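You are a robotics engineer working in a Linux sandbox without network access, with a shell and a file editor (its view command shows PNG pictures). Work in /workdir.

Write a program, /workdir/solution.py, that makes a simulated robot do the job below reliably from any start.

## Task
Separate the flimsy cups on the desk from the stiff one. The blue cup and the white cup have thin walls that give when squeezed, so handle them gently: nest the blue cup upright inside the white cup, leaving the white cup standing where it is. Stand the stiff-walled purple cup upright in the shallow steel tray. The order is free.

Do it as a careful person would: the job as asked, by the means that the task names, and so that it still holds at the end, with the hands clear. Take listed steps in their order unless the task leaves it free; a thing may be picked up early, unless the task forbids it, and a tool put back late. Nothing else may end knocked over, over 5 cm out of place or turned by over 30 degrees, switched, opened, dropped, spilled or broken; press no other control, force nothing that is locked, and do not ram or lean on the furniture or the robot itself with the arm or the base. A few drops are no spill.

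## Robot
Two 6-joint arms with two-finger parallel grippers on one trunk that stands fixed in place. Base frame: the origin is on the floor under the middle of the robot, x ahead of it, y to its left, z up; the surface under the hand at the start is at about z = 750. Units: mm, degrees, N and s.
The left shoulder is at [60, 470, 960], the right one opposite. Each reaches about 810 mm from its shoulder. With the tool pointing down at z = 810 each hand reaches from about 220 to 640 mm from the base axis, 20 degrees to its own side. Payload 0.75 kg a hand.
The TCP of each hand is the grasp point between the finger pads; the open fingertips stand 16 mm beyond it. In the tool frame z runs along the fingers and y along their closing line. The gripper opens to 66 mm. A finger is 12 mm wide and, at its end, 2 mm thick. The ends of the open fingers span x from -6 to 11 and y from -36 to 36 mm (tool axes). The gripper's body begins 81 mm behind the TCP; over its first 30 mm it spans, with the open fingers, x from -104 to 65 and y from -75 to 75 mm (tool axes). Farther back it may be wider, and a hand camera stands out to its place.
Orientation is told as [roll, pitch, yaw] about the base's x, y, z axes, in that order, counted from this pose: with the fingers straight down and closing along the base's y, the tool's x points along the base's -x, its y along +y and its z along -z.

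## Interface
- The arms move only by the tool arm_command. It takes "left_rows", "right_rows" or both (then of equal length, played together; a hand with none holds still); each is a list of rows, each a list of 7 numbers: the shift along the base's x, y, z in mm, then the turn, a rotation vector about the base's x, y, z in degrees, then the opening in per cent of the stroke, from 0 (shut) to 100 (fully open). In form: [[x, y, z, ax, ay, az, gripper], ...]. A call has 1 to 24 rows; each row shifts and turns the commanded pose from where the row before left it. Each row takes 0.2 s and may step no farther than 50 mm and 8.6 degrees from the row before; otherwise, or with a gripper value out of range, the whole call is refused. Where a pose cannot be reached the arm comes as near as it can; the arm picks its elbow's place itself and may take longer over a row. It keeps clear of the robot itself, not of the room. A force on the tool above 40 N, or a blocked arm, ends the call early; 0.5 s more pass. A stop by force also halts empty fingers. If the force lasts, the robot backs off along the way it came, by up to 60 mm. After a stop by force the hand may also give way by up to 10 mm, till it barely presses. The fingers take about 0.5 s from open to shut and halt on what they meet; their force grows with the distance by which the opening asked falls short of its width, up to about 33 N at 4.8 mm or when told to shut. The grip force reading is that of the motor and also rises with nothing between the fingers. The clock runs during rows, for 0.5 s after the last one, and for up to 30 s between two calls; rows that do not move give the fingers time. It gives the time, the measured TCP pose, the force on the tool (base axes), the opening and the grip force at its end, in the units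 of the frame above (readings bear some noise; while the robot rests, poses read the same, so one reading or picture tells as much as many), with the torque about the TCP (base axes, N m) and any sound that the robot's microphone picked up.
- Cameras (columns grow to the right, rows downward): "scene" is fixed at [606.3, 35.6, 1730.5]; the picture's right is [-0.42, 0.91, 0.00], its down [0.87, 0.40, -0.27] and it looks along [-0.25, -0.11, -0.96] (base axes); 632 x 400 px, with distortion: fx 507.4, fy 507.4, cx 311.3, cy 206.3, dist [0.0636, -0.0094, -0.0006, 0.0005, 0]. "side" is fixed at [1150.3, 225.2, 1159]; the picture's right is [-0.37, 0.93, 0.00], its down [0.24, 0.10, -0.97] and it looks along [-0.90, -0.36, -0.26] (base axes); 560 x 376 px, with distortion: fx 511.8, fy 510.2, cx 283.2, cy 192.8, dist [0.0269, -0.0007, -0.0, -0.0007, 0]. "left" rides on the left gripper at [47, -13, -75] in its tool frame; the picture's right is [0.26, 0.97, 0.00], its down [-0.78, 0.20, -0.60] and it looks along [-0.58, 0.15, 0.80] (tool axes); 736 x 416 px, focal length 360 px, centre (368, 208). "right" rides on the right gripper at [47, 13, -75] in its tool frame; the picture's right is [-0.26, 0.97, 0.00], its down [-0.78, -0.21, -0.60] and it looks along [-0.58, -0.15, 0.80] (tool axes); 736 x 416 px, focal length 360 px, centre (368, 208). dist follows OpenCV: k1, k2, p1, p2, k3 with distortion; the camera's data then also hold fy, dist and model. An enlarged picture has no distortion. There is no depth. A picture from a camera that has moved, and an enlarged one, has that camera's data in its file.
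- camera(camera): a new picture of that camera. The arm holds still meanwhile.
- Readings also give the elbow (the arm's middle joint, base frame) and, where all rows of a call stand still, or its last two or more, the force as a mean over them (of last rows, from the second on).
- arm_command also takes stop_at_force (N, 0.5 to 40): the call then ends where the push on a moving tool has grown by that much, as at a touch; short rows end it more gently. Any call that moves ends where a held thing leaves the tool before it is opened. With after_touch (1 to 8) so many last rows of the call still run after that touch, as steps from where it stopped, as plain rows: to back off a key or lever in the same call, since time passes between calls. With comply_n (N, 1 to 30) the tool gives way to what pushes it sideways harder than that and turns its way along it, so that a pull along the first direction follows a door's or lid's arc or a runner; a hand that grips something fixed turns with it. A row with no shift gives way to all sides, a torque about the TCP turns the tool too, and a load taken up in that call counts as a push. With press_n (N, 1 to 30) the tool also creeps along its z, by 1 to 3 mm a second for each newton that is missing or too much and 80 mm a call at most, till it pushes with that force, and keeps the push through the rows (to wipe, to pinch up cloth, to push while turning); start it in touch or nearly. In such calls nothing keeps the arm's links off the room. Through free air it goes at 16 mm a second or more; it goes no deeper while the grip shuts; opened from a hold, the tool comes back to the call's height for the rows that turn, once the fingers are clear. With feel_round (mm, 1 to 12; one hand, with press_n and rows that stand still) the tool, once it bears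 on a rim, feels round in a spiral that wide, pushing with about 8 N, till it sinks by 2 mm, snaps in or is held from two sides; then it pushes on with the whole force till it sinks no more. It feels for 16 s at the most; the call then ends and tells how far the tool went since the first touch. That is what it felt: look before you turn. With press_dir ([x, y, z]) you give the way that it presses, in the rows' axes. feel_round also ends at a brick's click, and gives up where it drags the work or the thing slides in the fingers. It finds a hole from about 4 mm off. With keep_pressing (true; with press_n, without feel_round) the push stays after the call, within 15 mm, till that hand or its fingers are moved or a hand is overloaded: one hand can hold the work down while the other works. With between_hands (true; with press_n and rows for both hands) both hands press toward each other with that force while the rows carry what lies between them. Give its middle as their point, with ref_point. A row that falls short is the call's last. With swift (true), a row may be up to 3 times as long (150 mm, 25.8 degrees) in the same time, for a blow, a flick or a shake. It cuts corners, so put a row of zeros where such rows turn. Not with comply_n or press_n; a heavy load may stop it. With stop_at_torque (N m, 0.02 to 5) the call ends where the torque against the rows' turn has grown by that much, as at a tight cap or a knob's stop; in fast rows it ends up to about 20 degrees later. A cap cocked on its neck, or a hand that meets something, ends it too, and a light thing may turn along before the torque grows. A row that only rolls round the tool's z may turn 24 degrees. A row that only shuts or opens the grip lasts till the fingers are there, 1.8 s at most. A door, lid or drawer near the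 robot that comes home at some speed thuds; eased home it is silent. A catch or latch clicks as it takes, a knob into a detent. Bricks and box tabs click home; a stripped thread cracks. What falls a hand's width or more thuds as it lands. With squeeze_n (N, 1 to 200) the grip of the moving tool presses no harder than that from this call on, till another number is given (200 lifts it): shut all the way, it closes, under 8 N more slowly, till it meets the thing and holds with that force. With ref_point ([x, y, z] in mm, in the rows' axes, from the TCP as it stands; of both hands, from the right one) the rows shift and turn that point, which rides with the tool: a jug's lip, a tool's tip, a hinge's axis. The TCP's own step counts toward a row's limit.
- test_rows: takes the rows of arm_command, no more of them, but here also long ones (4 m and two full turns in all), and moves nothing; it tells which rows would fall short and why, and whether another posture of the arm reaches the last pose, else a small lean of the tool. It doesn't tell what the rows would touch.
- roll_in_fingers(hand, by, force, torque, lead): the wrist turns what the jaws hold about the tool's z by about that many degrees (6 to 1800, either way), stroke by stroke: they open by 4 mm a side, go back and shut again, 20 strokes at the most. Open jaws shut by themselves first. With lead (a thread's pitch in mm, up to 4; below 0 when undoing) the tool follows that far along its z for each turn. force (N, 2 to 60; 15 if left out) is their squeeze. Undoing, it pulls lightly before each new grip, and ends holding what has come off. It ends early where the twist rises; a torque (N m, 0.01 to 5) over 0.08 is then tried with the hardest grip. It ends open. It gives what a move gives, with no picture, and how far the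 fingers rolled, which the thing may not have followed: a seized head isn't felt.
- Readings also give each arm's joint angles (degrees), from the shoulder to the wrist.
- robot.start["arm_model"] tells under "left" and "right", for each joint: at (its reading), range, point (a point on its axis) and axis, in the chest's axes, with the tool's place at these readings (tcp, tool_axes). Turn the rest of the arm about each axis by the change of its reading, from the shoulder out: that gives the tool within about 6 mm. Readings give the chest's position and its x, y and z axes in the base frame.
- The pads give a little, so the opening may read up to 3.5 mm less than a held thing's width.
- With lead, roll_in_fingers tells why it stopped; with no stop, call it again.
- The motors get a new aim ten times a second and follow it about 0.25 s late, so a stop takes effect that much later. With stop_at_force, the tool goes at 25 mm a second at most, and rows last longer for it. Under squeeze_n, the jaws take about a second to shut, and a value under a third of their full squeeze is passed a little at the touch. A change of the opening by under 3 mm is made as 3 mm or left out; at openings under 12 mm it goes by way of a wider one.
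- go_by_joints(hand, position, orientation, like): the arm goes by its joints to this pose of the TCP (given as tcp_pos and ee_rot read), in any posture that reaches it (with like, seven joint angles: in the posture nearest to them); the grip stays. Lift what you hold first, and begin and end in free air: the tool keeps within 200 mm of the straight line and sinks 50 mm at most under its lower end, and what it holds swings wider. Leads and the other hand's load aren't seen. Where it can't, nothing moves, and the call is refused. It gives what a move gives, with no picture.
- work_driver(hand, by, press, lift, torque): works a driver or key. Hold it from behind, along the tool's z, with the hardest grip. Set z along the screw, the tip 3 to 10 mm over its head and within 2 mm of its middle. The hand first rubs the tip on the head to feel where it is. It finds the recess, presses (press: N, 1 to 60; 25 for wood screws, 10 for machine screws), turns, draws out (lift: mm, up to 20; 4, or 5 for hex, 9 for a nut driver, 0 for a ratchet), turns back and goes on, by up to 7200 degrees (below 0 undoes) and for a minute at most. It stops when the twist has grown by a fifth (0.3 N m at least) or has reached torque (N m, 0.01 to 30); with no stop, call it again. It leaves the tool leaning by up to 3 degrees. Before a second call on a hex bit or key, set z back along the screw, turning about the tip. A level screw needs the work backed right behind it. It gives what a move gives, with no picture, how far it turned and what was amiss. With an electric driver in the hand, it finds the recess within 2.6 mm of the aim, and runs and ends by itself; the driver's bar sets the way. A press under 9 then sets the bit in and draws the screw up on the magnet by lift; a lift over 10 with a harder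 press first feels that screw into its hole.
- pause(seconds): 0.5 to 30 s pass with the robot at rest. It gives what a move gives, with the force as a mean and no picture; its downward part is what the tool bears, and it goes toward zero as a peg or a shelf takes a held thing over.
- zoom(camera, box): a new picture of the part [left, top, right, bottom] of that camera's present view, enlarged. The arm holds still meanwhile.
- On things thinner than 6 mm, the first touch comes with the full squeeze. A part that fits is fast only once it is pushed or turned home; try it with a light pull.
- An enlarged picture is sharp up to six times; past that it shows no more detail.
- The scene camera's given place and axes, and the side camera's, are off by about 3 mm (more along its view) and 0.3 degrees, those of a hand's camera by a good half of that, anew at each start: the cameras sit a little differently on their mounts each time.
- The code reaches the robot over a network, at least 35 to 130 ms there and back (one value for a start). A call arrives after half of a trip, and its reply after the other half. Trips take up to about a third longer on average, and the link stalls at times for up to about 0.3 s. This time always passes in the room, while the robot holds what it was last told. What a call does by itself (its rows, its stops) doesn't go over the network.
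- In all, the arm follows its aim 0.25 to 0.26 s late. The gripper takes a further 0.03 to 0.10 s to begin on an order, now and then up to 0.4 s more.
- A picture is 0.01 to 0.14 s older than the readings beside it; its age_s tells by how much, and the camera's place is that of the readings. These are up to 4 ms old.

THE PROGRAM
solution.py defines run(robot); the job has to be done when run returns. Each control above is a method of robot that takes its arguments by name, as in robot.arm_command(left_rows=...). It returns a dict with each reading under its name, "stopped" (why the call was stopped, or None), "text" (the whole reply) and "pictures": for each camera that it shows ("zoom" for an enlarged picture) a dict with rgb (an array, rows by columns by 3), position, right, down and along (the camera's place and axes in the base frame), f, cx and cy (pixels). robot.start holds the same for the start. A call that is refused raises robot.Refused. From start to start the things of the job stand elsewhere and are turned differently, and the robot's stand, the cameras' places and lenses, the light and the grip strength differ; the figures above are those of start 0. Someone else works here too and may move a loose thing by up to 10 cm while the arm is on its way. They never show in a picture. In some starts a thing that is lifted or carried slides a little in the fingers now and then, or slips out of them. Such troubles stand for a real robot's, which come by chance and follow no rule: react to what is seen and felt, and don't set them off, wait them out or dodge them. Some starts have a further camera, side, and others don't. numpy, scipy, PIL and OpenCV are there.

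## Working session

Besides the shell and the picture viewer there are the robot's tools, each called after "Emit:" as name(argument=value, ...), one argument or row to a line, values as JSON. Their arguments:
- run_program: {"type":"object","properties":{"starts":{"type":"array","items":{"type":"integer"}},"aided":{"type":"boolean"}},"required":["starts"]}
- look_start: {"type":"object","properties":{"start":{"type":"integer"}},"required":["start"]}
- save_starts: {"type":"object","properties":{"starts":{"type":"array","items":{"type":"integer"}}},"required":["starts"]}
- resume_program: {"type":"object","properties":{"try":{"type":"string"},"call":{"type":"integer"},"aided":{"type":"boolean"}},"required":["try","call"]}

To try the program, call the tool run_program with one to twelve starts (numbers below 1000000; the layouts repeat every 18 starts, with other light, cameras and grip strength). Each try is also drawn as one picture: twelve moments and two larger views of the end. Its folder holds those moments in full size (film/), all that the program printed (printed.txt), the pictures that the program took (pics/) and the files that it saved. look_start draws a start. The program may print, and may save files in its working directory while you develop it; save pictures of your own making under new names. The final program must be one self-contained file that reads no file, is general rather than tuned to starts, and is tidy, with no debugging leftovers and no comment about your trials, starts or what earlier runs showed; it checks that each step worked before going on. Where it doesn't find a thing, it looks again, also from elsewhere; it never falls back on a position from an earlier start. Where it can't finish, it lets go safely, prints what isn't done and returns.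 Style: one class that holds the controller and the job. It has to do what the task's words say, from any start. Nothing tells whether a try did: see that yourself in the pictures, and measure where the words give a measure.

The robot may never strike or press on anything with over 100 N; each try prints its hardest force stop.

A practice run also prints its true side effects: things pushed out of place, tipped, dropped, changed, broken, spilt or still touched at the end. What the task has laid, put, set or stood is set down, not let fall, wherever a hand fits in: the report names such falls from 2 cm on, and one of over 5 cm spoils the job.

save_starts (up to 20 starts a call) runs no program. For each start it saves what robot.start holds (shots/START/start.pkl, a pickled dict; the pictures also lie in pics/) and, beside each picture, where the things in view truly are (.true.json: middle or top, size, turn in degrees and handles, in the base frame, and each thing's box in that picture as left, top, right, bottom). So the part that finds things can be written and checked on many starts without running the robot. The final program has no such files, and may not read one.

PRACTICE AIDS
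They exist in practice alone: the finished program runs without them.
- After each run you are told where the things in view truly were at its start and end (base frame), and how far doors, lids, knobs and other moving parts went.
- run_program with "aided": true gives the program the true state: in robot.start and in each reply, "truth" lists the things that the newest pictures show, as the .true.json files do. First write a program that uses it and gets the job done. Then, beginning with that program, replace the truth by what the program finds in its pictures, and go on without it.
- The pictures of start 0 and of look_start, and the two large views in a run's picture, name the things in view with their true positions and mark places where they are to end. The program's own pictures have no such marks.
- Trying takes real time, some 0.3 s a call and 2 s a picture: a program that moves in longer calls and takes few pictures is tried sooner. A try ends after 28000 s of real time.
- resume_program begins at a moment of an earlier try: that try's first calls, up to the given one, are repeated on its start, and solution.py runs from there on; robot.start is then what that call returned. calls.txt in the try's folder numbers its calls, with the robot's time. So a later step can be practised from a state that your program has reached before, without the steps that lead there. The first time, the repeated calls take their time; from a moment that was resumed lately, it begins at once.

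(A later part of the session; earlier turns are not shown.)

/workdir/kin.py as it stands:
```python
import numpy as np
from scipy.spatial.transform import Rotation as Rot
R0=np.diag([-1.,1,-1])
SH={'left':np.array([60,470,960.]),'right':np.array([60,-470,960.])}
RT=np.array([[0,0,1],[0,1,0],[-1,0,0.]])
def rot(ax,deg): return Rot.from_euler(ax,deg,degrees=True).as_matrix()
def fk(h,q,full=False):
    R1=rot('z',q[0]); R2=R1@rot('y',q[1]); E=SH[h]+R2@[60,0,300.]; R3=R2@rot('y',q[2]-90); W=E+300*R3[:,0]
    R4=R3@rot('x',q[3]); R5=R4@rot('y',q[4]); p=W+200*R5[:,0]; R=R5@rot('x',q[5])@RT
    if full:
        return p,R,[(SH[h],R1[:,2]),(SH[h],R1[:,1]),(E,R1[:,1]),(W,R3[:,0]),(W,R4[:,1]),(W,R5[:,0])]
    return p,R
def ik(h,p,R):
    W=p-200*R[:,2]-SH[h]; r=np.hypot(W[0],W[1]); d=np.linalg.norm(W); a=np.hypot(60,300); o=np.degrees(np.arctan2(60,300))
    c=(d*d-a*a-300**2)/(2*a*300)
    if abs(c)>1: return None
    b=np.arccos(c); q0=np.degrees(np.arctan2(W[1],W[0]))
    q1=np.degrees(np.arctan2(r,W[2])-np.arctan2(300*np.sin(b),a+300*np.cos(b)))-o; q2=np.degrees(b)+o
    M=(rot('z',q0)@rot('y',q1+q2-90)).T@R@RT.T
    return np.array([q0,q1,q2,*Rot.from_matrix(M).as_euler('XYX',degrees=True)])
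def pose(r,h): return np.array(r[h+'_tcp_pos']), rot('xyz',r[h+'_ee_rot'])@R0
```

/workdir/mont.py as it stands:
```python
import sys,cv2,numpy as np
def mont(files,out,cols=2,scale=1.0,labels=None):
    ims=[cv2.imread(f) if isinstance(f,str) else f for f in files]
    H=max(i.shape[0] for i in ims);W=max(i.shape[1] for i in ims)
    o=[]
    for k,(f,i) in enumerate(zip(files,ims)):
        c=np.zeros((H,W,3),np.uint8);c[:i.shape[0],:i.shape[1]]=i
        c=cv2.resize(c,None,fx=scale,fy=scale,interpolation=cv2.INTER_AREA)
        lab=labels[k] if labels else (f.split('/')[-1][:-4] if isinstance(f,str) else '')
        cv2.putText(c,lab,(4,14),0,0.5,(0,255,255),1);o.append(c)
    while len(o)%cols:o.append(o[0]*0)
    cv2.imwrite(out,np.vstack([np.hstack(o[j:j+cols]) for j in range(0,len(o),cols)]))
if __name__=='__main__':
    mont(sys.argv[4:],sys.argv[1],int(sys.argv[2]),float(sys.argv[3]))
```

```bash
cd /workdir; python3 -c "import matplotlib; print(matplotlib.__version__)"; python3 -c "
import pickle,numpy as np
np.set_printoptions(precision=2,suppress=True,linewidth=200)
L=pickle.load(open('runs/004_start3/log.pkl','rb'))
prev=None
for l in L[:93]:
    if prev is not None and (l is L[46] or L.index(l) if False else True): print(l['tag'],'dqc',l['qc']-prev['qc'],'dq',l['q']-prev['q'],'e',l['q']-l['qc'])
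    prev=l
" | sed -n 46,92p
```

```text
base dqc [ -1.88  30.73 -43.46  14.62 -22.75 -15.13] dq [ -1.87  29.83 -40.66  15.07 -22.96 -15.26] e [-0.32 -1.01  2.7   1.48 -0.37 -1.15]
step dqc [ 0.5 -0.5  0.5  1.   0.5  1. ] dq [ 0.23  0.12 -0.2   0.74  0.29  0.53] e [-0.59 -0.39  2.    1.22 -0.58 -1.62]
step dqc [ 0.5 -0.5  0.5  1.   0.5  1. ] dq [ 0.47 -0.06  0.32  1.28  0.2   0.72] e [-0.63  0.05  1.82  1.5  -0.88 -1.9 ]
step dqc [ 0.5 -0.5  0.5  1.   0.5  1. ] dq [ 0.38  0.09 -0.14  1.12  0.82  0.91] e [-0.75  0.64  1.18  1.62 -0.56 -1.99]
step dqc [ 0.5 -0.5  0.5  1.   0.5  1. ] dq [ 0.62 -0.07  0.52  0.64  0.3   1.54] e [-0.63  1.07  1.2   1.26 -0.76 -1.45]
step dqc [ 0.5 -0.5  0.5  1.   0.5  1. ] dq [ 0.42 -0.03  0.66  0.92  0.44  0.76] e [-0.71  1.54  1.37  1.18 -0.82 -1.69]
step dqc [ 0.5 -0.5  0.5  1.   0.5  1. ] dq [ 0.58 -0.69  1.26  1.08  0.37  1.  ] e [-0.63  1.35  2.13  1.26 -0.96 -1.69]
step dqc [ 0.5 -0.5  0.5  1.   0.5  1. ] dq [ 0.43 -0.14  0.07  1.    0.75  1.07] e [-0.69  1.71  1.7   1.25 -0.71 -1.62]
step dqc [-0.5  0.5 -0.5 -1.  -0.5 -1. ] dq [-0.06 -0.15  0.02 -0.77 -0.34 -0.45] e [-0.26  1.06  2.21  1.48 -0.55 -1.08]
step dqc [-0.5  0.5 -0.5 -1.  -0.5 -1. ] dq [-0.48  0.02 -1.3  -1.11  0.02 -0.77] e [-0.24  0.59  1.41  1.37 -0.03 -0.85]
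step dqc [-0.5  0.5 -0.5 -1.  -0.5 -1. ] dq [-0.66  0.03 -0.15 -0.52 -0.59 -1.41] e [-0.39  0.12  1.76  1.85 -0.12 -1.26]
step dqc [-0.5  0.5 -0.5 -1.  -0.5 -1. ] dq [-0.38  0.01 -0.87 -1.36 -0.15 -0.59] e [-0.28 -0.37  1.39  1.5   0.23 -0.85]
step dqc [-0.5  0.5 -0.5 -1.  -0.5 -1. ] dq [-0.56  0.44 -0.51 -0.8  -0.39 -1.22] e [-0.33 -0.42  1.37  1.7   0.33 -1.06]
step dqc [-0.5  0.5 -0.5 -1.  -0.5 -1. ] dq [-0.54  0.2  -0.33 -0.77 -0.64 -1.06] e [-0.37 -0.72  1.54  1.92  0.2  -1.12]
step dqc [-0.5  0.5 -0.5 -1.  -0.5 -1. ] dq [-0.55  0.51 -0.27 -0.85 -1.05 -1.39] e [-0.42 -0.71  1.78  2.07 -0.36 -1.51]
step dqc [-0.5  0.5 -0.5 -1.  -0.5 -1. ] dq [-0.43  0.91 -1.11 -1.21  0.24 -0.79] e [-0.35 -0.3   1.17  1.86  0.38 -1.3 ]
step dqc [-0.5  0.5 -0.5 -1.  -0.5 -1. ] dq [-0.52  0.39 -0.38 -0.89 -0.51 -1.05] e [-0.37 -0.41  1.29  1.97  0.37 -1.35]
step dqc [-0.5  0.5 -0.5 -1.  -0.5 -1. ] dq [-0.53  0.44 -0.28 -0.9  -0.85 -1.25] e [-0.4  -0.47  1.51  2.07  0.02 -1.6 ]
step dqc [-0.5  0.5 -0.5 -1.  -0.5 -1. ] dq [-0.59  0.62 -0.55 -0.63 -0.48 -1.15] e [-0.5  -0.35  1.46  2.44  0.03 -1.75]
step dqc [-0.5  0.5 -0.5 -1.  -0.5 -1. ] dq [-0.36  0.53 -0.62 -1.35 -0.13 -0.71] e [-0.36 -0.31  1.33  2.09  0.4  -1.46]
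step dqc [ 0.5 -0.5  0.5  1.   0.5  1. ] dq [ 0.31 -0.11  0.23  0.05 -0.2   1.2 ] e [-0.54  0.08  1.07  1.13 -0.3  -1.27]
step dqc [ 0.5 -0.5  0.5  1.   0.5  1. ] dq [ 0.52 -0.    0.32  1.05  0.3   0.9 ] e [-0.53  0.58  0.89  1.18 -0.5  -1.36]
step dqc [ 0.5 -0.5  0.5  1.   0.5  1. ] dq [0.52 0.01 0.24 1.08 0.59 0.84] e [-0.51  1.09  0.63  1.27 -0.41 -1.53]
step dqc [ 0.5 -0.5  0.5  1.   0.5  1. ] dq [ 0.43 -0.03  0.64  1.21  0.37  0.92] e [-0.58  1.56  0.77  1.48 -0.53 -1.61]
step dqc [ 0.5 -0.5  0.5  1.   0.5  1. ] dq [0.52 0.03 0.58 0.73 0.42 1.07] e [-0.56  2.09  0.85  1.2  -0.61 -1.54]
step dqc [ 0.5 -0.5  0.5  1.   0.5  1. ] dq [ 0.45 -0.44  0.49  1.16  0.37  0.81] e [-0.61  2.15  0.84  1.36 -0.74 -1.73]
step dqc [ 0.5 -0.5  0.5  1.   0.5  1. ] dq [ 0.47 -0.18  0.14  1.2   0.97  1.01] e [-0.63  2.47  0.47  1.56 -0.27 -1.72]
step dqc [ 0.5 -0.5  0.5  1.   0.5  1. ] dq [ 0.53 -0.57  0.17  0.83  0.54  0.98] e [-0.6   2.41  0.15  1.39 -0.24 -1.73]
step dqc [ 0.5 -0.5  0.5  1.   0.5  1. ] dq [ 0.39 -0.58  0.7   1.06  0.62  1.19] e [-0.71  2.32  0.35  1.45 -0.12 -1.55]
step dqc [ 0.5 -0.5  0.5  1.   0.5  1. ] dq [ 0.57 -0.72  0.85  0.71  0.24  0.8 ] e [-0.64  2.1   0.69  1.16 -0.38 -1.74]
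still dqc [0. 0. 0. 0. 0. 0.] dq [ 0.04 -0.05  0.09 -0.09 -0.07  0.15] e [-0.6   2.05  0.78  1.07 -0.45 -1.59]
still dqc [0. 0. 0. 0. 0. 0.] dq [0. 0. 0. 0. 0. 0.] e [-0.6   2.05  0.78  1.07 -0.45 -1.59]
rand dqc [ 1.24 -0.41  0.41  0.77  2.99 -9.21] dq [ 1.14 -0.55  0.66  1.15  2.81 -8.55] e [-0.7   1.92  1.03  1.44 -0.63 -0.93]
rand dqc [-0.62  4.85 -3.07 -8.99 -1.86  9.3 ] dq [-0.21  2.1  -1.97 -8.65 -1.47  8.59] e [-0.29 -0.83  2.13  1.77 -0.24 -1.64]
rand dqc [-4.99 -1.7  -0.3   8.38 -9.14 -2.3 ] dq [-5.05  0.15 -0.53  8.12 -8.69 -2.3 ] e [-0.35  1.03  1.9   1.51  0.21 -1.64]
rand dqc [-1.9   1.08 -3.41 -2.08  5.67  2.37] dq [-1.88  0.03 -3.04 -1.8   4.59  2.53] e [-0.33 -0.03  2.28  1.79 -0.86 -1.48]
rand dqc [ 0.3   0.73  0.41 -4.96 -0.99  0.44] dq [ 0.1   0.21 -0.31 -5.19 -0.67  0.53] e [-0.53 -0.55  1.57  1.56 -0.54 -1.4 ]
rand dqc [ 1.54 -3.6   6.57 -1.42 -3.67 -8.13] dq [ 1.45 -1.18  5.97 -1.23 -3.29 -8.01] e [-0.62  1.87  0.97  1.76 -0.16 -1.27]
rand dqc [ 2.62  1.87 -0.63  4.02  1.97  1.49] dq [ 2.76 -0.06  0.05  3.39  1.5   1.36] e [-0.47 -0.07  1.64  1.13 -0.62 -1.41]
rand dqc [ 0.32  2.43 -3.52 -0.09  3.67  5.22] dq [ 0.19  1.82 -3.3   0.04  3.76  5.  ] e [-0.6  -0.68  1.86  1.27 -0.53 -1.64]
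rand dqc [-3.85 -3.32  4.32 -6.11  2.75 -5.19] dq [-3.5  -0.76  3.36 -5.9   2.96 -4.21] e [-0.25  1.87  0.9   1.48 -0.32 -0.65]
rand dqc [-1.08 -0.25 -6.65  7.31 -6.59  3.45] dq [-1.09 -0.3  -5.92  7.12 -6.18  2.78] e [-0.26  1.82  1.63  1.29  0.09 -1.32]
rand dqc [ 7.47 -1.43  6.29 -7.12  1.28 -3.27] dq [ 7.08 -1.31  5.24 -6.47  1.02 -3.45] e [-0.65  1.93  0.58  1.93 -0.17 -1.49]
rand dqc [ 0.26  3.89 -4.45  2.52  5.79  5.42] dq [ 0.31  0.94 -2.39  1.76  4.84  5.48] e [-0.6  -1.02  2.64  1.16 -1.12 -1.43]
rand dqc [-3.73 -2.59  5.49  0.55 -8.16 -0.01] dq [-3.28 -0.02  3.86  0.5  -7.04  0.32] e [-0.15  1.55  1.01  1.11  0.01 -1.1 ]
rand dqc [ 1.26  3.68 -0.55  5.19  8.14 -7.6 ] dq [ 0.89  1.32  0.32  4.94  7.65 -7.05] e [-0.51 -0.81  1.88  0.86 -0.48 -0.55]
home dqc [-11.34 -54.75  51.59 -12.98  25.67  13.03] dq [-11.75 -52.75  48.62 -12.69  26.69  12.  ] e [-0.92  1.18 -1.1   1.15  0.54 -1.59]Traceback (most recent call last):
  File "<string>", line 1, in <module>
    import matplotlib; print(matplotlib.__version__)
    ^^^^^^^^^^^^^^^^^
ModuleNotFoundError: No module named 'matplotlib'
```

```bash
cd /workdir; cat > sysid.py <<'EOF'
import pickle,numpy as np,sys
from kin import *
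from scipy.optimize import least_squares
np.set_printoptions(precision=2,suppress=True,linewidth=200)
for run in ('runs/004_start3','runs/004_start10'):
  for h in ('right','left'):
    L=[l for l in pickle.load(open(run+'/log.pkl','rb')) if l['h']==h]
    sg=np.array([1,1,1,1,1,1]) if h=='right' else np.array([-1,1,1,-1,1,-1])
    Q=np.array([np.array(l['qr'])[[0,1,3,4,5,6]]*sg for l in L]); Qi=np.array([l['q'] for l in L])
    print(run,h,'ik-read mean',(Qi-Q).mean(0),'sd',(Qi-Q).std(0))
    tau=[];grav=[]
    for l,q in zip(L,Q):
        p,R,ax=fk(h,q,True)
        tau.append([a@(np.cross((p-o)/1000,l['F'])+l['M']) for o,a in ax])
    tau=np.array(tau)
    def E(x):
        out=[]
        for l,q in zip(L,Q):
            p,R=fk(h,l['qc']); out.append(q-ik(h,p+x[:3],Rot.from_rotvec(x[3:6],degrees=True).as_matrix()@R))
        return np.array(out)
    def res(x):
        return (E(x)-tau*x[6:12]-x[12:18]).ravel()
    s=least_squares(lambda x:np.r_[res(x),x[12:18]*.3],np.zeros(18))
    print(' offset',s.x[:6],'deg/Nm',s.x[6:12],'bias',s.x[12:],'rms',res(s.x).reshape(-1,6).std(0))
    e=E(s.x)
    for a,b in ((0,46),(46,92)):
        print('  e 5/95',np.percentile(e[a:b],5,axis=0),np.percentile(e[a:b],95,axis=0),'tau',np.percentile(tau[a:b],5,axis=0),np.percentile(tau[a:b],95,axis=0))
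    if run.endswith('3') and h=='right':
        for i in range(46,92): print('   ',L[i]['tag'],L[i]['qc']-L[i-1]['qc'],Q[i]-Q[i-1],e[i],tau[i])
EOF
python3 sysid.py
```

```text
runs/004_start3 right ik-read mean [ 0.   -0.15  0.17  0.02 -0.06  0.03] sd [0.03 0.05 0.1  0.07 0.07 0.07]
 offset [ 0.44  0.62 12.35  0.87 -1.58  0.68] deg/Nm [ 0.11 -0.21  0.08  0.9   0.05  2.2 ] bias [-0.21  1.82  0.8   0.04  0.43  0.13] rms [0.13 0.89 0.42 0.23 0.35 0.28]
  e 5/95 [-0.54  0.55  0.03 -0.3  -0.27 -0.21] [0.01 2.75 1.4  0.48 0.79 0.68] tau [-0.8  -2.06 -5.72 -0.34 -4.11 -0.09] [0.58 3.07 5.94 0.3  3.79 0.08]
  e 5/95 [-0.45  0.39  0.04 -0.54 -0.12 -0.38] [0.02 3.37 1.95 0.49 1.21 0.5 ] tau [-2.02 -1.7  -6.55 -0.35 -5.78 -0.13] [1.49 4.12 6.92 0.17 5.47 0.11]
    base [ -1.88  30.73 -43.46  14.62 -22.75 -15.13] [ -1.8  29.9 -40.8  15.1 -23.  -15.2] [-0.03  0.17  2.26 -0.06  0.39  0.22] [ 1.54  2.88  6.63 -0.13  5.23 -0.04]
    step [ 0.5 -0.5  0.5  1.   0.5  1. ] [ 0.2  0.1 -0.3  0.7  0.5  0.6] [-0.33  0.75  1.49 -0.33  0.36 -0.18] [ 0.27  0.96  2.79 -0.26  2.24 -0.13]
    step [ 0.5 -0.5  0.5  1.   0.5  1. ] [0.5 0.  0.3 1.2 0.2 0.8] [-0.34  1.24  1.33 -0.11  0.03 -0.38] [-0.88 -2.06 -4.5  -0.03 -3.48 -0.1 ]
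    step [ 0.5 -0.5  0.5  1.   0.5  1. ] [0.4 0.  0.  1.1 0.7 0.8] [-0.44  1.73  0.86  0.02  0.2  -0.58] [-1.18 -1.6  -3.87 -0.13 -3.14 -0.1 ]
    step [ 0.5 -0.5  0.5  1.   0.5  1. ] [0.6 0.  0.4 0.7 0.4 1.6] [-0.35  2.21  0.8  -0.25  0.06  0.01] [-1.47 -1.5  -4.7  -0.08 -4.02 -0.07]
    step [ 0.5 -0.5  0.5  1.   0.5  1. ] [ 0.4 -0.1  0.7  0.8  0.4  0.8] [-0.45  2.59  1.03 -0.42 -0.07 -0.19] [-1.59 -1.21 -6.1  -0.06 -5.41 -0.12]
    step [ 0.5 -0.5  0.5  1.   0.5  1. ] [ 0.6 -0.7  1.4  1.2  0.3  0.9] [-0.35  2.38  1.97 -0.2  -0.31 -0.3 ] [-2.26 -0.7  -6.19 -0.2  -5.38 -0.12]
    step [ 0.5 -0.5  0.5  1.   0.5  1. ] [ 0.4 -0.2  0.1  1.1  0.7  1. ] [-0.46  2.66  1.61 -0.07 -0.14 -0.31] [-2.07  0.52 -3.79 -0.35 -3.97 -0.13]
    step [-0.5  0.5 -0.5 -1.  -0.5 -1. ] [-0.1  0.  -0.2 -0.8 -0.2 -0.4] [-0.05  2.18  1.87  0.1   0.19  0.3 ] [ 0.09  2.77  1.47 -0.03  0.4   0.09]
    step [-0.5  0.5 -0.5 -1.  -0.5 -1. ] [-0.4  0.  -1.3 -1.2  0.  -0.8] [ 0.05  1.69  1.03 -0.12  0.73  0.51] [ 0.55  2.12  2.68 -0.    1.75  0.05]
    step [-0.5  0.5 -0.5 -1.  -0.5 -1. ] [-0.7  0.  -0.1 -0.6 -0.6 -1.3] [-0.15  1.21  1.4   0.25  0.66  0.21] [1.15 2.66 4.8  0.03 3.63 0.11]
    step [-0.5  0.5 -0.5 -1.  -0.5 -1. ] [-0.4  0.  -0.9 -1.1 -0.1 -0.8] [-0.04  0.73  0.96  0.12  1.1   0.42] [1.67 3.1  6.99 0.02 5.48 0.09]
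    step [-0.5  0.5 -0.5 -1.  -0.5 -1. ] [-0.5  0.5 -0.5 -1.  -0.5 -1. ] [-0.04  0.74  0.93  0.09  1.13  0.42] [1.77 3.06 7.05 0.04 5.46 0.08]
    step [-0.5  0.5 -0.5 -1.  -0.5 -1. ] [-0.6  0.2 -0.3 -0.7 -0.6 -1.2] [-0.13  0.45  1.09  0.37  1.06  0.22] [ 0.16  0.06  3.16 -0.02  3.15  0.07]
    step [-0.5  0.5 -0.5 -1.  -0.5 -1. ] [-0.5  0.4 -0.2 -0.8 -1.1 -1.4] [-0.13  0.37  1.36  0.54  0.49 -0.18] [ 0.08 -1.38  0.92  0.13  1.63  0.1 ]
    step [-0.5  0.5 -0.5 -1.  -0.5 -1. ] [-0.4  0.9 -1.1 -1.3  0.2 -0.7] [-0.03  0.78  0.73  0.22  1.22  0.12] [1.3  2.53 6.62 0.07 5.32 0.05]
    step [-0.5  0.5 -0.5 -1.  -0.5 -1. ] [-0.5  0.5 -0.6 -0.9 -0.3 -1. ] [-0.02  0.8   0.6   0.29  1.45  0.12] [0.8  2.89 6.71 0.04 5.41 0.13]
    step [-0.5  0.5 -0.5 -1.  -0.5 -1. ] [-0.6  0.5 -0.3 -0.9 -0.8 -1.3] [-0.12  0.81  0.77  0.37  1.18 -0.19] [1.08 0.86 4.55 0.17 4.21 0.08]
    step [-0.5  0.5 -0.5 -1.  -0.5 -1. ] [-0.6  0.6 -0.5 -0.7 -0.6 -1.1] [-0.22  0.92  0.74  0.65  1.11 -0.29] [1.28 2.58 6.66 0.16 5.55 0.08]
    step [-0.5  0.5 -0.5 -1.  -0.5 -1. ] [-0.4  0.4 -0.4 -1.2 -0.3 -0.8] [-0.12  0.84  0.81  0.43  1.33 -0.1 ] [0.91 2.24 6.43 0.12 5.44 0.08]
    step [ 0.5 -0.5  0.5  1.   0.5  1. ] [0.4 0.  0.  0.  0.  1.2] [-0.22  1.32  0.34 -0.55  0.81  0.11] [-0.    0.77  1.83 -0.16  1.36 -0.08]
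    step [ 0.5 -0.5  0.5  1.   0.5  1. ] [0.5 0.  0.4 1.1 0.2 0.9] [-0.22  1.81  0.27 -0.43  0.48  0.01] [-0.45 -1.24 -2.99 -0.11 -2.52 -0.1 ]
    step [ 0.5 -0.5  0.5  1.   0.5  1. ] [0.5 0.  0.3 0.9 0.6 1. ] [-0.22  2.3   0.1  -0.51  0.55  0.02] [-0.91 -1.73 -4.18 -0.16 -3.42 -0.12]
    step [ 0.5 -0.5  0.5  1.   0.5  1. ] [ 0.4 -0.1  0.6  1.3  0.4  0.8] [-0.33  2.68  0.23 -0.18  0.42 -0.18] [-0.86 -1.   -4.53 -0.12 -4.08 -0.12]
    step [ 0.5 -0.5  0.5  1.   0.5  1. ] [0.5 0.  0.7 0.8 0.3 1. ] [-0.33  3.17  0.46 -0.36  0.19 -0.18] [-1.34 -0.88 -6.24 -0.15 -5.77 -0.12]
    step [ 0.5 -0.5  0.5  1.   0.5  1. ] [ 0.5 -0.4  0.4  1.1  0.5  0.9] [-0.33  3.25  0.39 -0.23  0.16 -0.28] [-1.73 -1.06 -6.36 -0.17 -5.7  -0.09]
    step [ 0.5 -0.5  0.5  1.   0.5  1. ] [ 0.5 -0.1  0.1  1.1  1.   1.1] [-0.34  3.64  0.03 -0.11  0.63 -0.18] [-1.64  1.28 -2.72 -0.35 -3.34 -0.07]
    step [ 0.5 -0.5  0.5  1.   0.5  1. ] [ 0.5 -0.7  0.3  1.   0.4  0.8] [-0.34  3.43 -0.14 -0.08  0.5  -0.38] [-1.89 -1.45 -6.57 -0.17 -5.82 -0.12]
    step [ 0.5 -0.5  0.5  1.   0.5  1. ] [ 0.4 -0.5  0.5  1.1  0.8  1.2] [-0.45  3.41 -0.1   0.05  0.76 -0.19] [-1.27 -0.07 -4.74 -0.12 -4.7  -0.11]
    step [ 0.5 -0.5  0.5  1.   0.5  1. ] [ 0.6 -0.8  1.   0.6  0.   0.8] [-0.35  3.09  0.43 -0.32  0.23 -0.39] [-1.85 -0.71 -6.05 -0.14 -5.5  -0.1 ]
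    still [0. 0. 0. 0. 0. 0.] [0.  0.  0.  0.1 0.  0.1] [-0.35  3.09  0.43 -0.22  0.23 -0.29] [-2.8  -1.27 -6.53 -0.29 -5.79 -0.09]
    still [0. 0. 0. 0. 0. 0.] [0. 0. 0. 0. 0. 0.] [-0.35  3.09  0.43 -0.22  0.23 -0.29] [-1.74 -1.15 -6.42 -0.05 -5.66 -0.1 ]
    rand [ 1.24 -0.41  0.41  0.77  2.99 -9.21] [ 1.2 -0.5  0.6  1.   2.9 -8.4] [-0.41  3.04  0.61  0.13  0.12  0.46] [-1.37 -1.61 -6.74  0.2  -5.79  0.  ]
    rand [-0.62  4.85 -3.07 -8.99 -1.86  9.3 ] [-0.3  2.1 -1.8 -8.6 -1.6  8.5] [-0.08  0.6   1.3   0.51  0.81 -0.37] [0.75 1.24 5.03 0.03 4.5  0.02]
    rand [-4.99 -1.7  -0.3   8.38 -9.14 -2.3 ] [-5.   0.1 -0.5  8.  -8.7 -2.2] [-0.05  1.92  1.81 -0.43  0.81  0.03] [ 0.84  4.33  4.72 -0.26  2.87 -0.03]
    rand [-1.9   1.08 -3.41 -2.08  5.67  2.37] [-1.9  0.1 -3.1 -1.6  4.6  2.3] [-0.04  0.99  2.07  0.21 -0.24 -0.24] [ 1.07  4.27  6.3  -0.19  4.22  0.03]
    rand [ 0.3   0.73  0.41 -4.96 -0.99  0.44] [ 0.1  0.2 -0.4 -5.4 -0.5  0.7] [-0.24  0.6   1.04 -0.22  0.43  0.  ] [-0.91 -1.43  0.05 -0.08  0.79  0.05]
    rand [ 1.54 -3.6   6.57 -1.42 -3.67 -8.13] [ 1.5 -1.3  6.1 -1.2 -3.5 -8. ] [-0.28  2.89  0.61 -0.04  0.61  0.24] [-1.11 -1.03 -6.52  0.11 -5.23  0.09]
    rand [ 2.62  1.87 -0.63  4.02  1.97  1.49] [2.7 0.  0.1 3.4 1.5 1.4] [-0.23  1.12  1.15 -0.55  0.18  0.19] [ 0.25  0.7   1.55 -0.16  1.   -0.09]
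    rand [ 0.32  2.43 -3.52 -0.09  3.67  5.22] [ 0.2  1.9 -3.5  0.1  4.   4.9] [-0.36  0.68  1.   -0.23  0.59 -0.22] [ 0.65  2.93  6.27 -0.37  4.7  -0.13]
    rand [-3.85 -3.32  4.32 -6.11  2.75 -5.19] [-3.5 -0.8  3.5 -6.   2.8 -4.1] [ 0.02  3.26  0.21 -0.07  0.63  0.72] [-0.15 -0.92 -6.31  0.28 -5.68  0.11]
    rand [-1.08 -0.25 -6.65  7.31 -6.59  3.45] [-1.1 -0.3 -6.   7.2 -6.2  2.6] [ 0.01  2.64  1.68 -0.5   0.64 -0.04] [ 1.32  5.34  4.18 -0.13  2.06 -0.07]
    rand [ 7.47 -1.43  6.29 -7.12  1.28 -3.27] [ 7.1 -1.4  5.3 -6.6  1.1 -3.3] [-0.4   3.04  0.12  0.37  0.85 -0.11] [-0.7  -1.88 -6.56  0.13 -5.44  0.1 ]
    rand [ 0.26  3.89 -4.45  2.52  5.79  5.42] [ 0.3  1.  -2.4  1.8  4.8  5.4] [-0.38  0.32  1.87 -0.21 -0.06 -0.19] [ 0.89  3.66  7.52 -0.21  5.57 -0.09]
    rand [-3.73 -2.59  5.49  0.55 -8.16 -0.01] [-3.3  0.   3.9  0.7 -7.1  0.2] [ 0.09  2.76  0.51 -0.44  0.87  0.26] [-0.02 -1.55 -6.44  0.13 -4.94 -0.12]
    rand [ 1.26  3.68 -0.55  5.19  8.14 -7.6 ] [ 0.9  1.4  0.2  4.8  7.8 -6.9] [-0.3   0.78  0.81 -0.55  0.59  0.92] [ 0.57  2.49  6.03 -0.39  4.44 -0.06]
runs/004_start3 left ik-read mean [ 0.   -0.15  0.18  0.   -0.08 -0.05] sd [0.03 0.06 0.11 0.06 0.09 0.07]
 offset [-1.1  11.93 18.9   1.4  -0.62  0.47] deg/Nm [ 0.15 -0.08  0.08  0.66  0.03  2.45] bias [-0.3   1.97  1.53 -2.7  -1.83  0.68] rms [0.16 0.9  0.39 0.2  0.32 0.24]
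  e 5/95 [-0.6   0.65  0.79 -3.08 -2.52  0.14] [ 0.02  2.85  2.21 -2.4  -1.47  1.08] tau [-0.7  -1.87 -5.69 -0.32 -4.09 -0.1 ] [0.33 2.79 6.09 0.41 3.91 0.08]
  e 5/95 [-0.54  0.83  0.88 -3.11 -2.33  0.25] [-0.05  3.28  2.65 -2.34 -1.25  1.19] tau [-1.62 -3.23 -6.52 -0.33 -5.81 -0.12] [1.2  3.82 6.66 0.25 5.32 0.11]
runs/004_start10 right ik-read mean [ 0.   -0.15  0.17  0.01 -0.06  0.03] sd [0.04 0.06 0.11 0.06 0.08 0.07]
 offset [-0.36  6.41 14.67  1.36 -1.29  1.1 ] deg/Nm [ 0.13 -0.23  0.08  0.86  0.04  0.85] bias [-0.5   1.97  1.3  -0.62 -0.48  0.3 ] rms [0.15 0.9  0.36 0.24 0.35 0.24]
  e 5/95 [-0.8   0.44  0.58 -0.91 -1.08  0.04] [-0.3   2.8   1.89 -0.23 -0.09  0.71] tau [-0.71 -1.99 -6.04 -0.33 -4.53 -0.09] [0.6  2.92 6.32 0.38 4.17 0.08]
  e 5/95 [-0.63  0.26  0.66 -1.23 -0.87 -0.14] [-0.21  3.28  2.38 -0.23  0.39  0.47] tau [-1.63 -1.57 -6.74 -0.35 -6.   -0.13] [1.52 3.94 7.22 0.17 5.7  0.11]
runs/004_start10 left ik-read mean [-0.   -0.15  0.18  0.01 -0.08 -0.06] sd [0.04 0.06 0.1  0.05 0.07 0.06]
 offset [-0.56 16.91 18.57  1.99 -0.64  0.9 ] deg/Nm [ 0.15 -0.09  0.09  0.73  0.03  2.48] bias [-0.63  2.06  1.3  -3.29 -1.74  0.77] rms [0.17 0.98 0.38 0.22 0.36 0.24]
  e 5/95 [-0.96  0.69  0.54 -3.69 -2.3   0.37] [-0.41  3.04  2.06 -2.94 -1.27  1.03] tau [-0.85 -1.89 -5.94 -0.43 -4.38 -0.09] [0.62 2.81 6.33 0.38 4.06 0.09]
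  e 5/95 [-0.85  0.55  0.39 -3.79 -2.45  0.29] [-0.32  3.66  2.38 -2.86 -1.06  1.43] tau [-1.67 -2.58 -6.72 -0.34 -6.07 -0.13] [0.91 4.32 7.2  0.24 5.71 0.12]
```

```bash
cd /workdir; cat > vis.py <<'EOF'
import numpy as np, cv2, json
from scipy.spatial.transform import Rotation as Rot
def loadpic(base):
    p=json.load(open(base+'.json')); p={k:(np.array(v) if isinstance(v,list) else v) for k,v in p.items()}
    p['rgb']=cv2.imread(base+'.png')[:,:,::-1].copy(); return p
def axes(p):
    u,_,vt=np.linalg.svd(np.array([p['right'],p['down'],p['along']]).T); return u@vt
def project(p,X,pos=None,A=None):
    pos=p['position'] if pos is None else pos; A=axes(p) if A is None else A
    c=(X-pos)@A; xy=c[...,:2]/np.maximum(c[...,2:],1)
    return xy*[p['f'],p.get('fy',p['f'])]+[p['cx'],p['cy']]
def ring(c,r,n=72):
    t=np.arange(n)*2*np.pi/n; return np.array(c)+r*np.c_[np.cos(t),np.sin(t),0*t]
EOF
python3 - <<'EOF'
from vis import *
from scipy.optimize import least_squares
from scipy.ndimage import map_coordinates
for k,c,r in ((1,[446,-144,835],34.5),(2,[580,-59,835],34.5),(3,[559,100,825],39.5)):
    p=loadpic(f'runs/002_start3/pics/00{k}_zoom'); im=p['rgb'].astype(np.float32)
    # rectify onto the rim plane, polar
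    x0=np.array(c[:2],float)
    def polar(x0,z,rs):
        t=np.arange(360)*np.pi/180
        X=np.stack([x0[0]+np.outer(rs,np.cos(t)),x0[1]+np.outer(rs,np.sin(t)),np.full((len(rs),360),z)],-1)
        uv=project(p,X).astype(np.float32); return cv2.remap(im,uv[...,0]-.5,uv[...,1]-.5,cv2.INTER_CUBIC)
    for w in (10,6,3,2):
        rs=np.arange(r-w,r+w,.1); P=polar(x0,c[2],rs)
        ch=P[...,2]-P[...,0] if k<3 else P[...,0]-P[...,1]
        g=np.abs(np.gradient(cv2.GaussianBlur(ch,(0,0),2),axis=0)); e=rs[g.argmax(0)]; t=np.arange(360)*np.pi/180
        s=least_squares(lambda x:e-x[0]-x[1]*np.cos(t)-x[2]*np.sin(t),[r,0,0],loss='cauchy',f_scale=.2); r=s.x[0]; x0+=s.x[1:]
    print(k,'r',r,'centre',x0)
    P=polar(x0,c[2],np.arange(r-5,r+4,.05)); cv2.imwrite(f'pics/pol{k}.png',cv2.resize(P[:,:,::-1],None,fx=4,fy=1))
cv2.imwrite('pics/a.png',np.vstack([cv2.imread(f'pics/pol{k}.png') for k in (1,2,3)]))
EOF
```

```text
1 r 34.22719328551656 centre [ 436.31756408 -147.50983822]
2 r 34.63317785546136 centre [571.18255961 -61.36365142]
3 r 39.73067147037863 centre [550.218043    96.90490465][ WARN:0@0.582] global loadsave.cpp:1063 imwrite_ Unsupported depth image for selected encoder is fallbacked to CV_8U.
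```

View /workdir/pics/a.png

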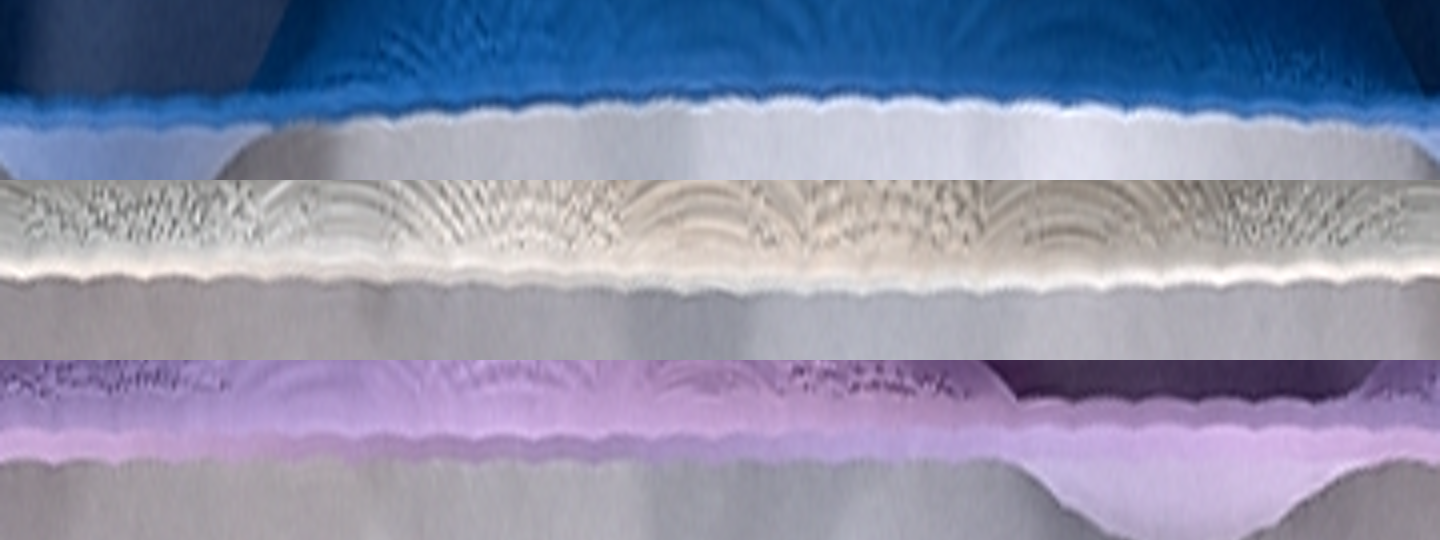

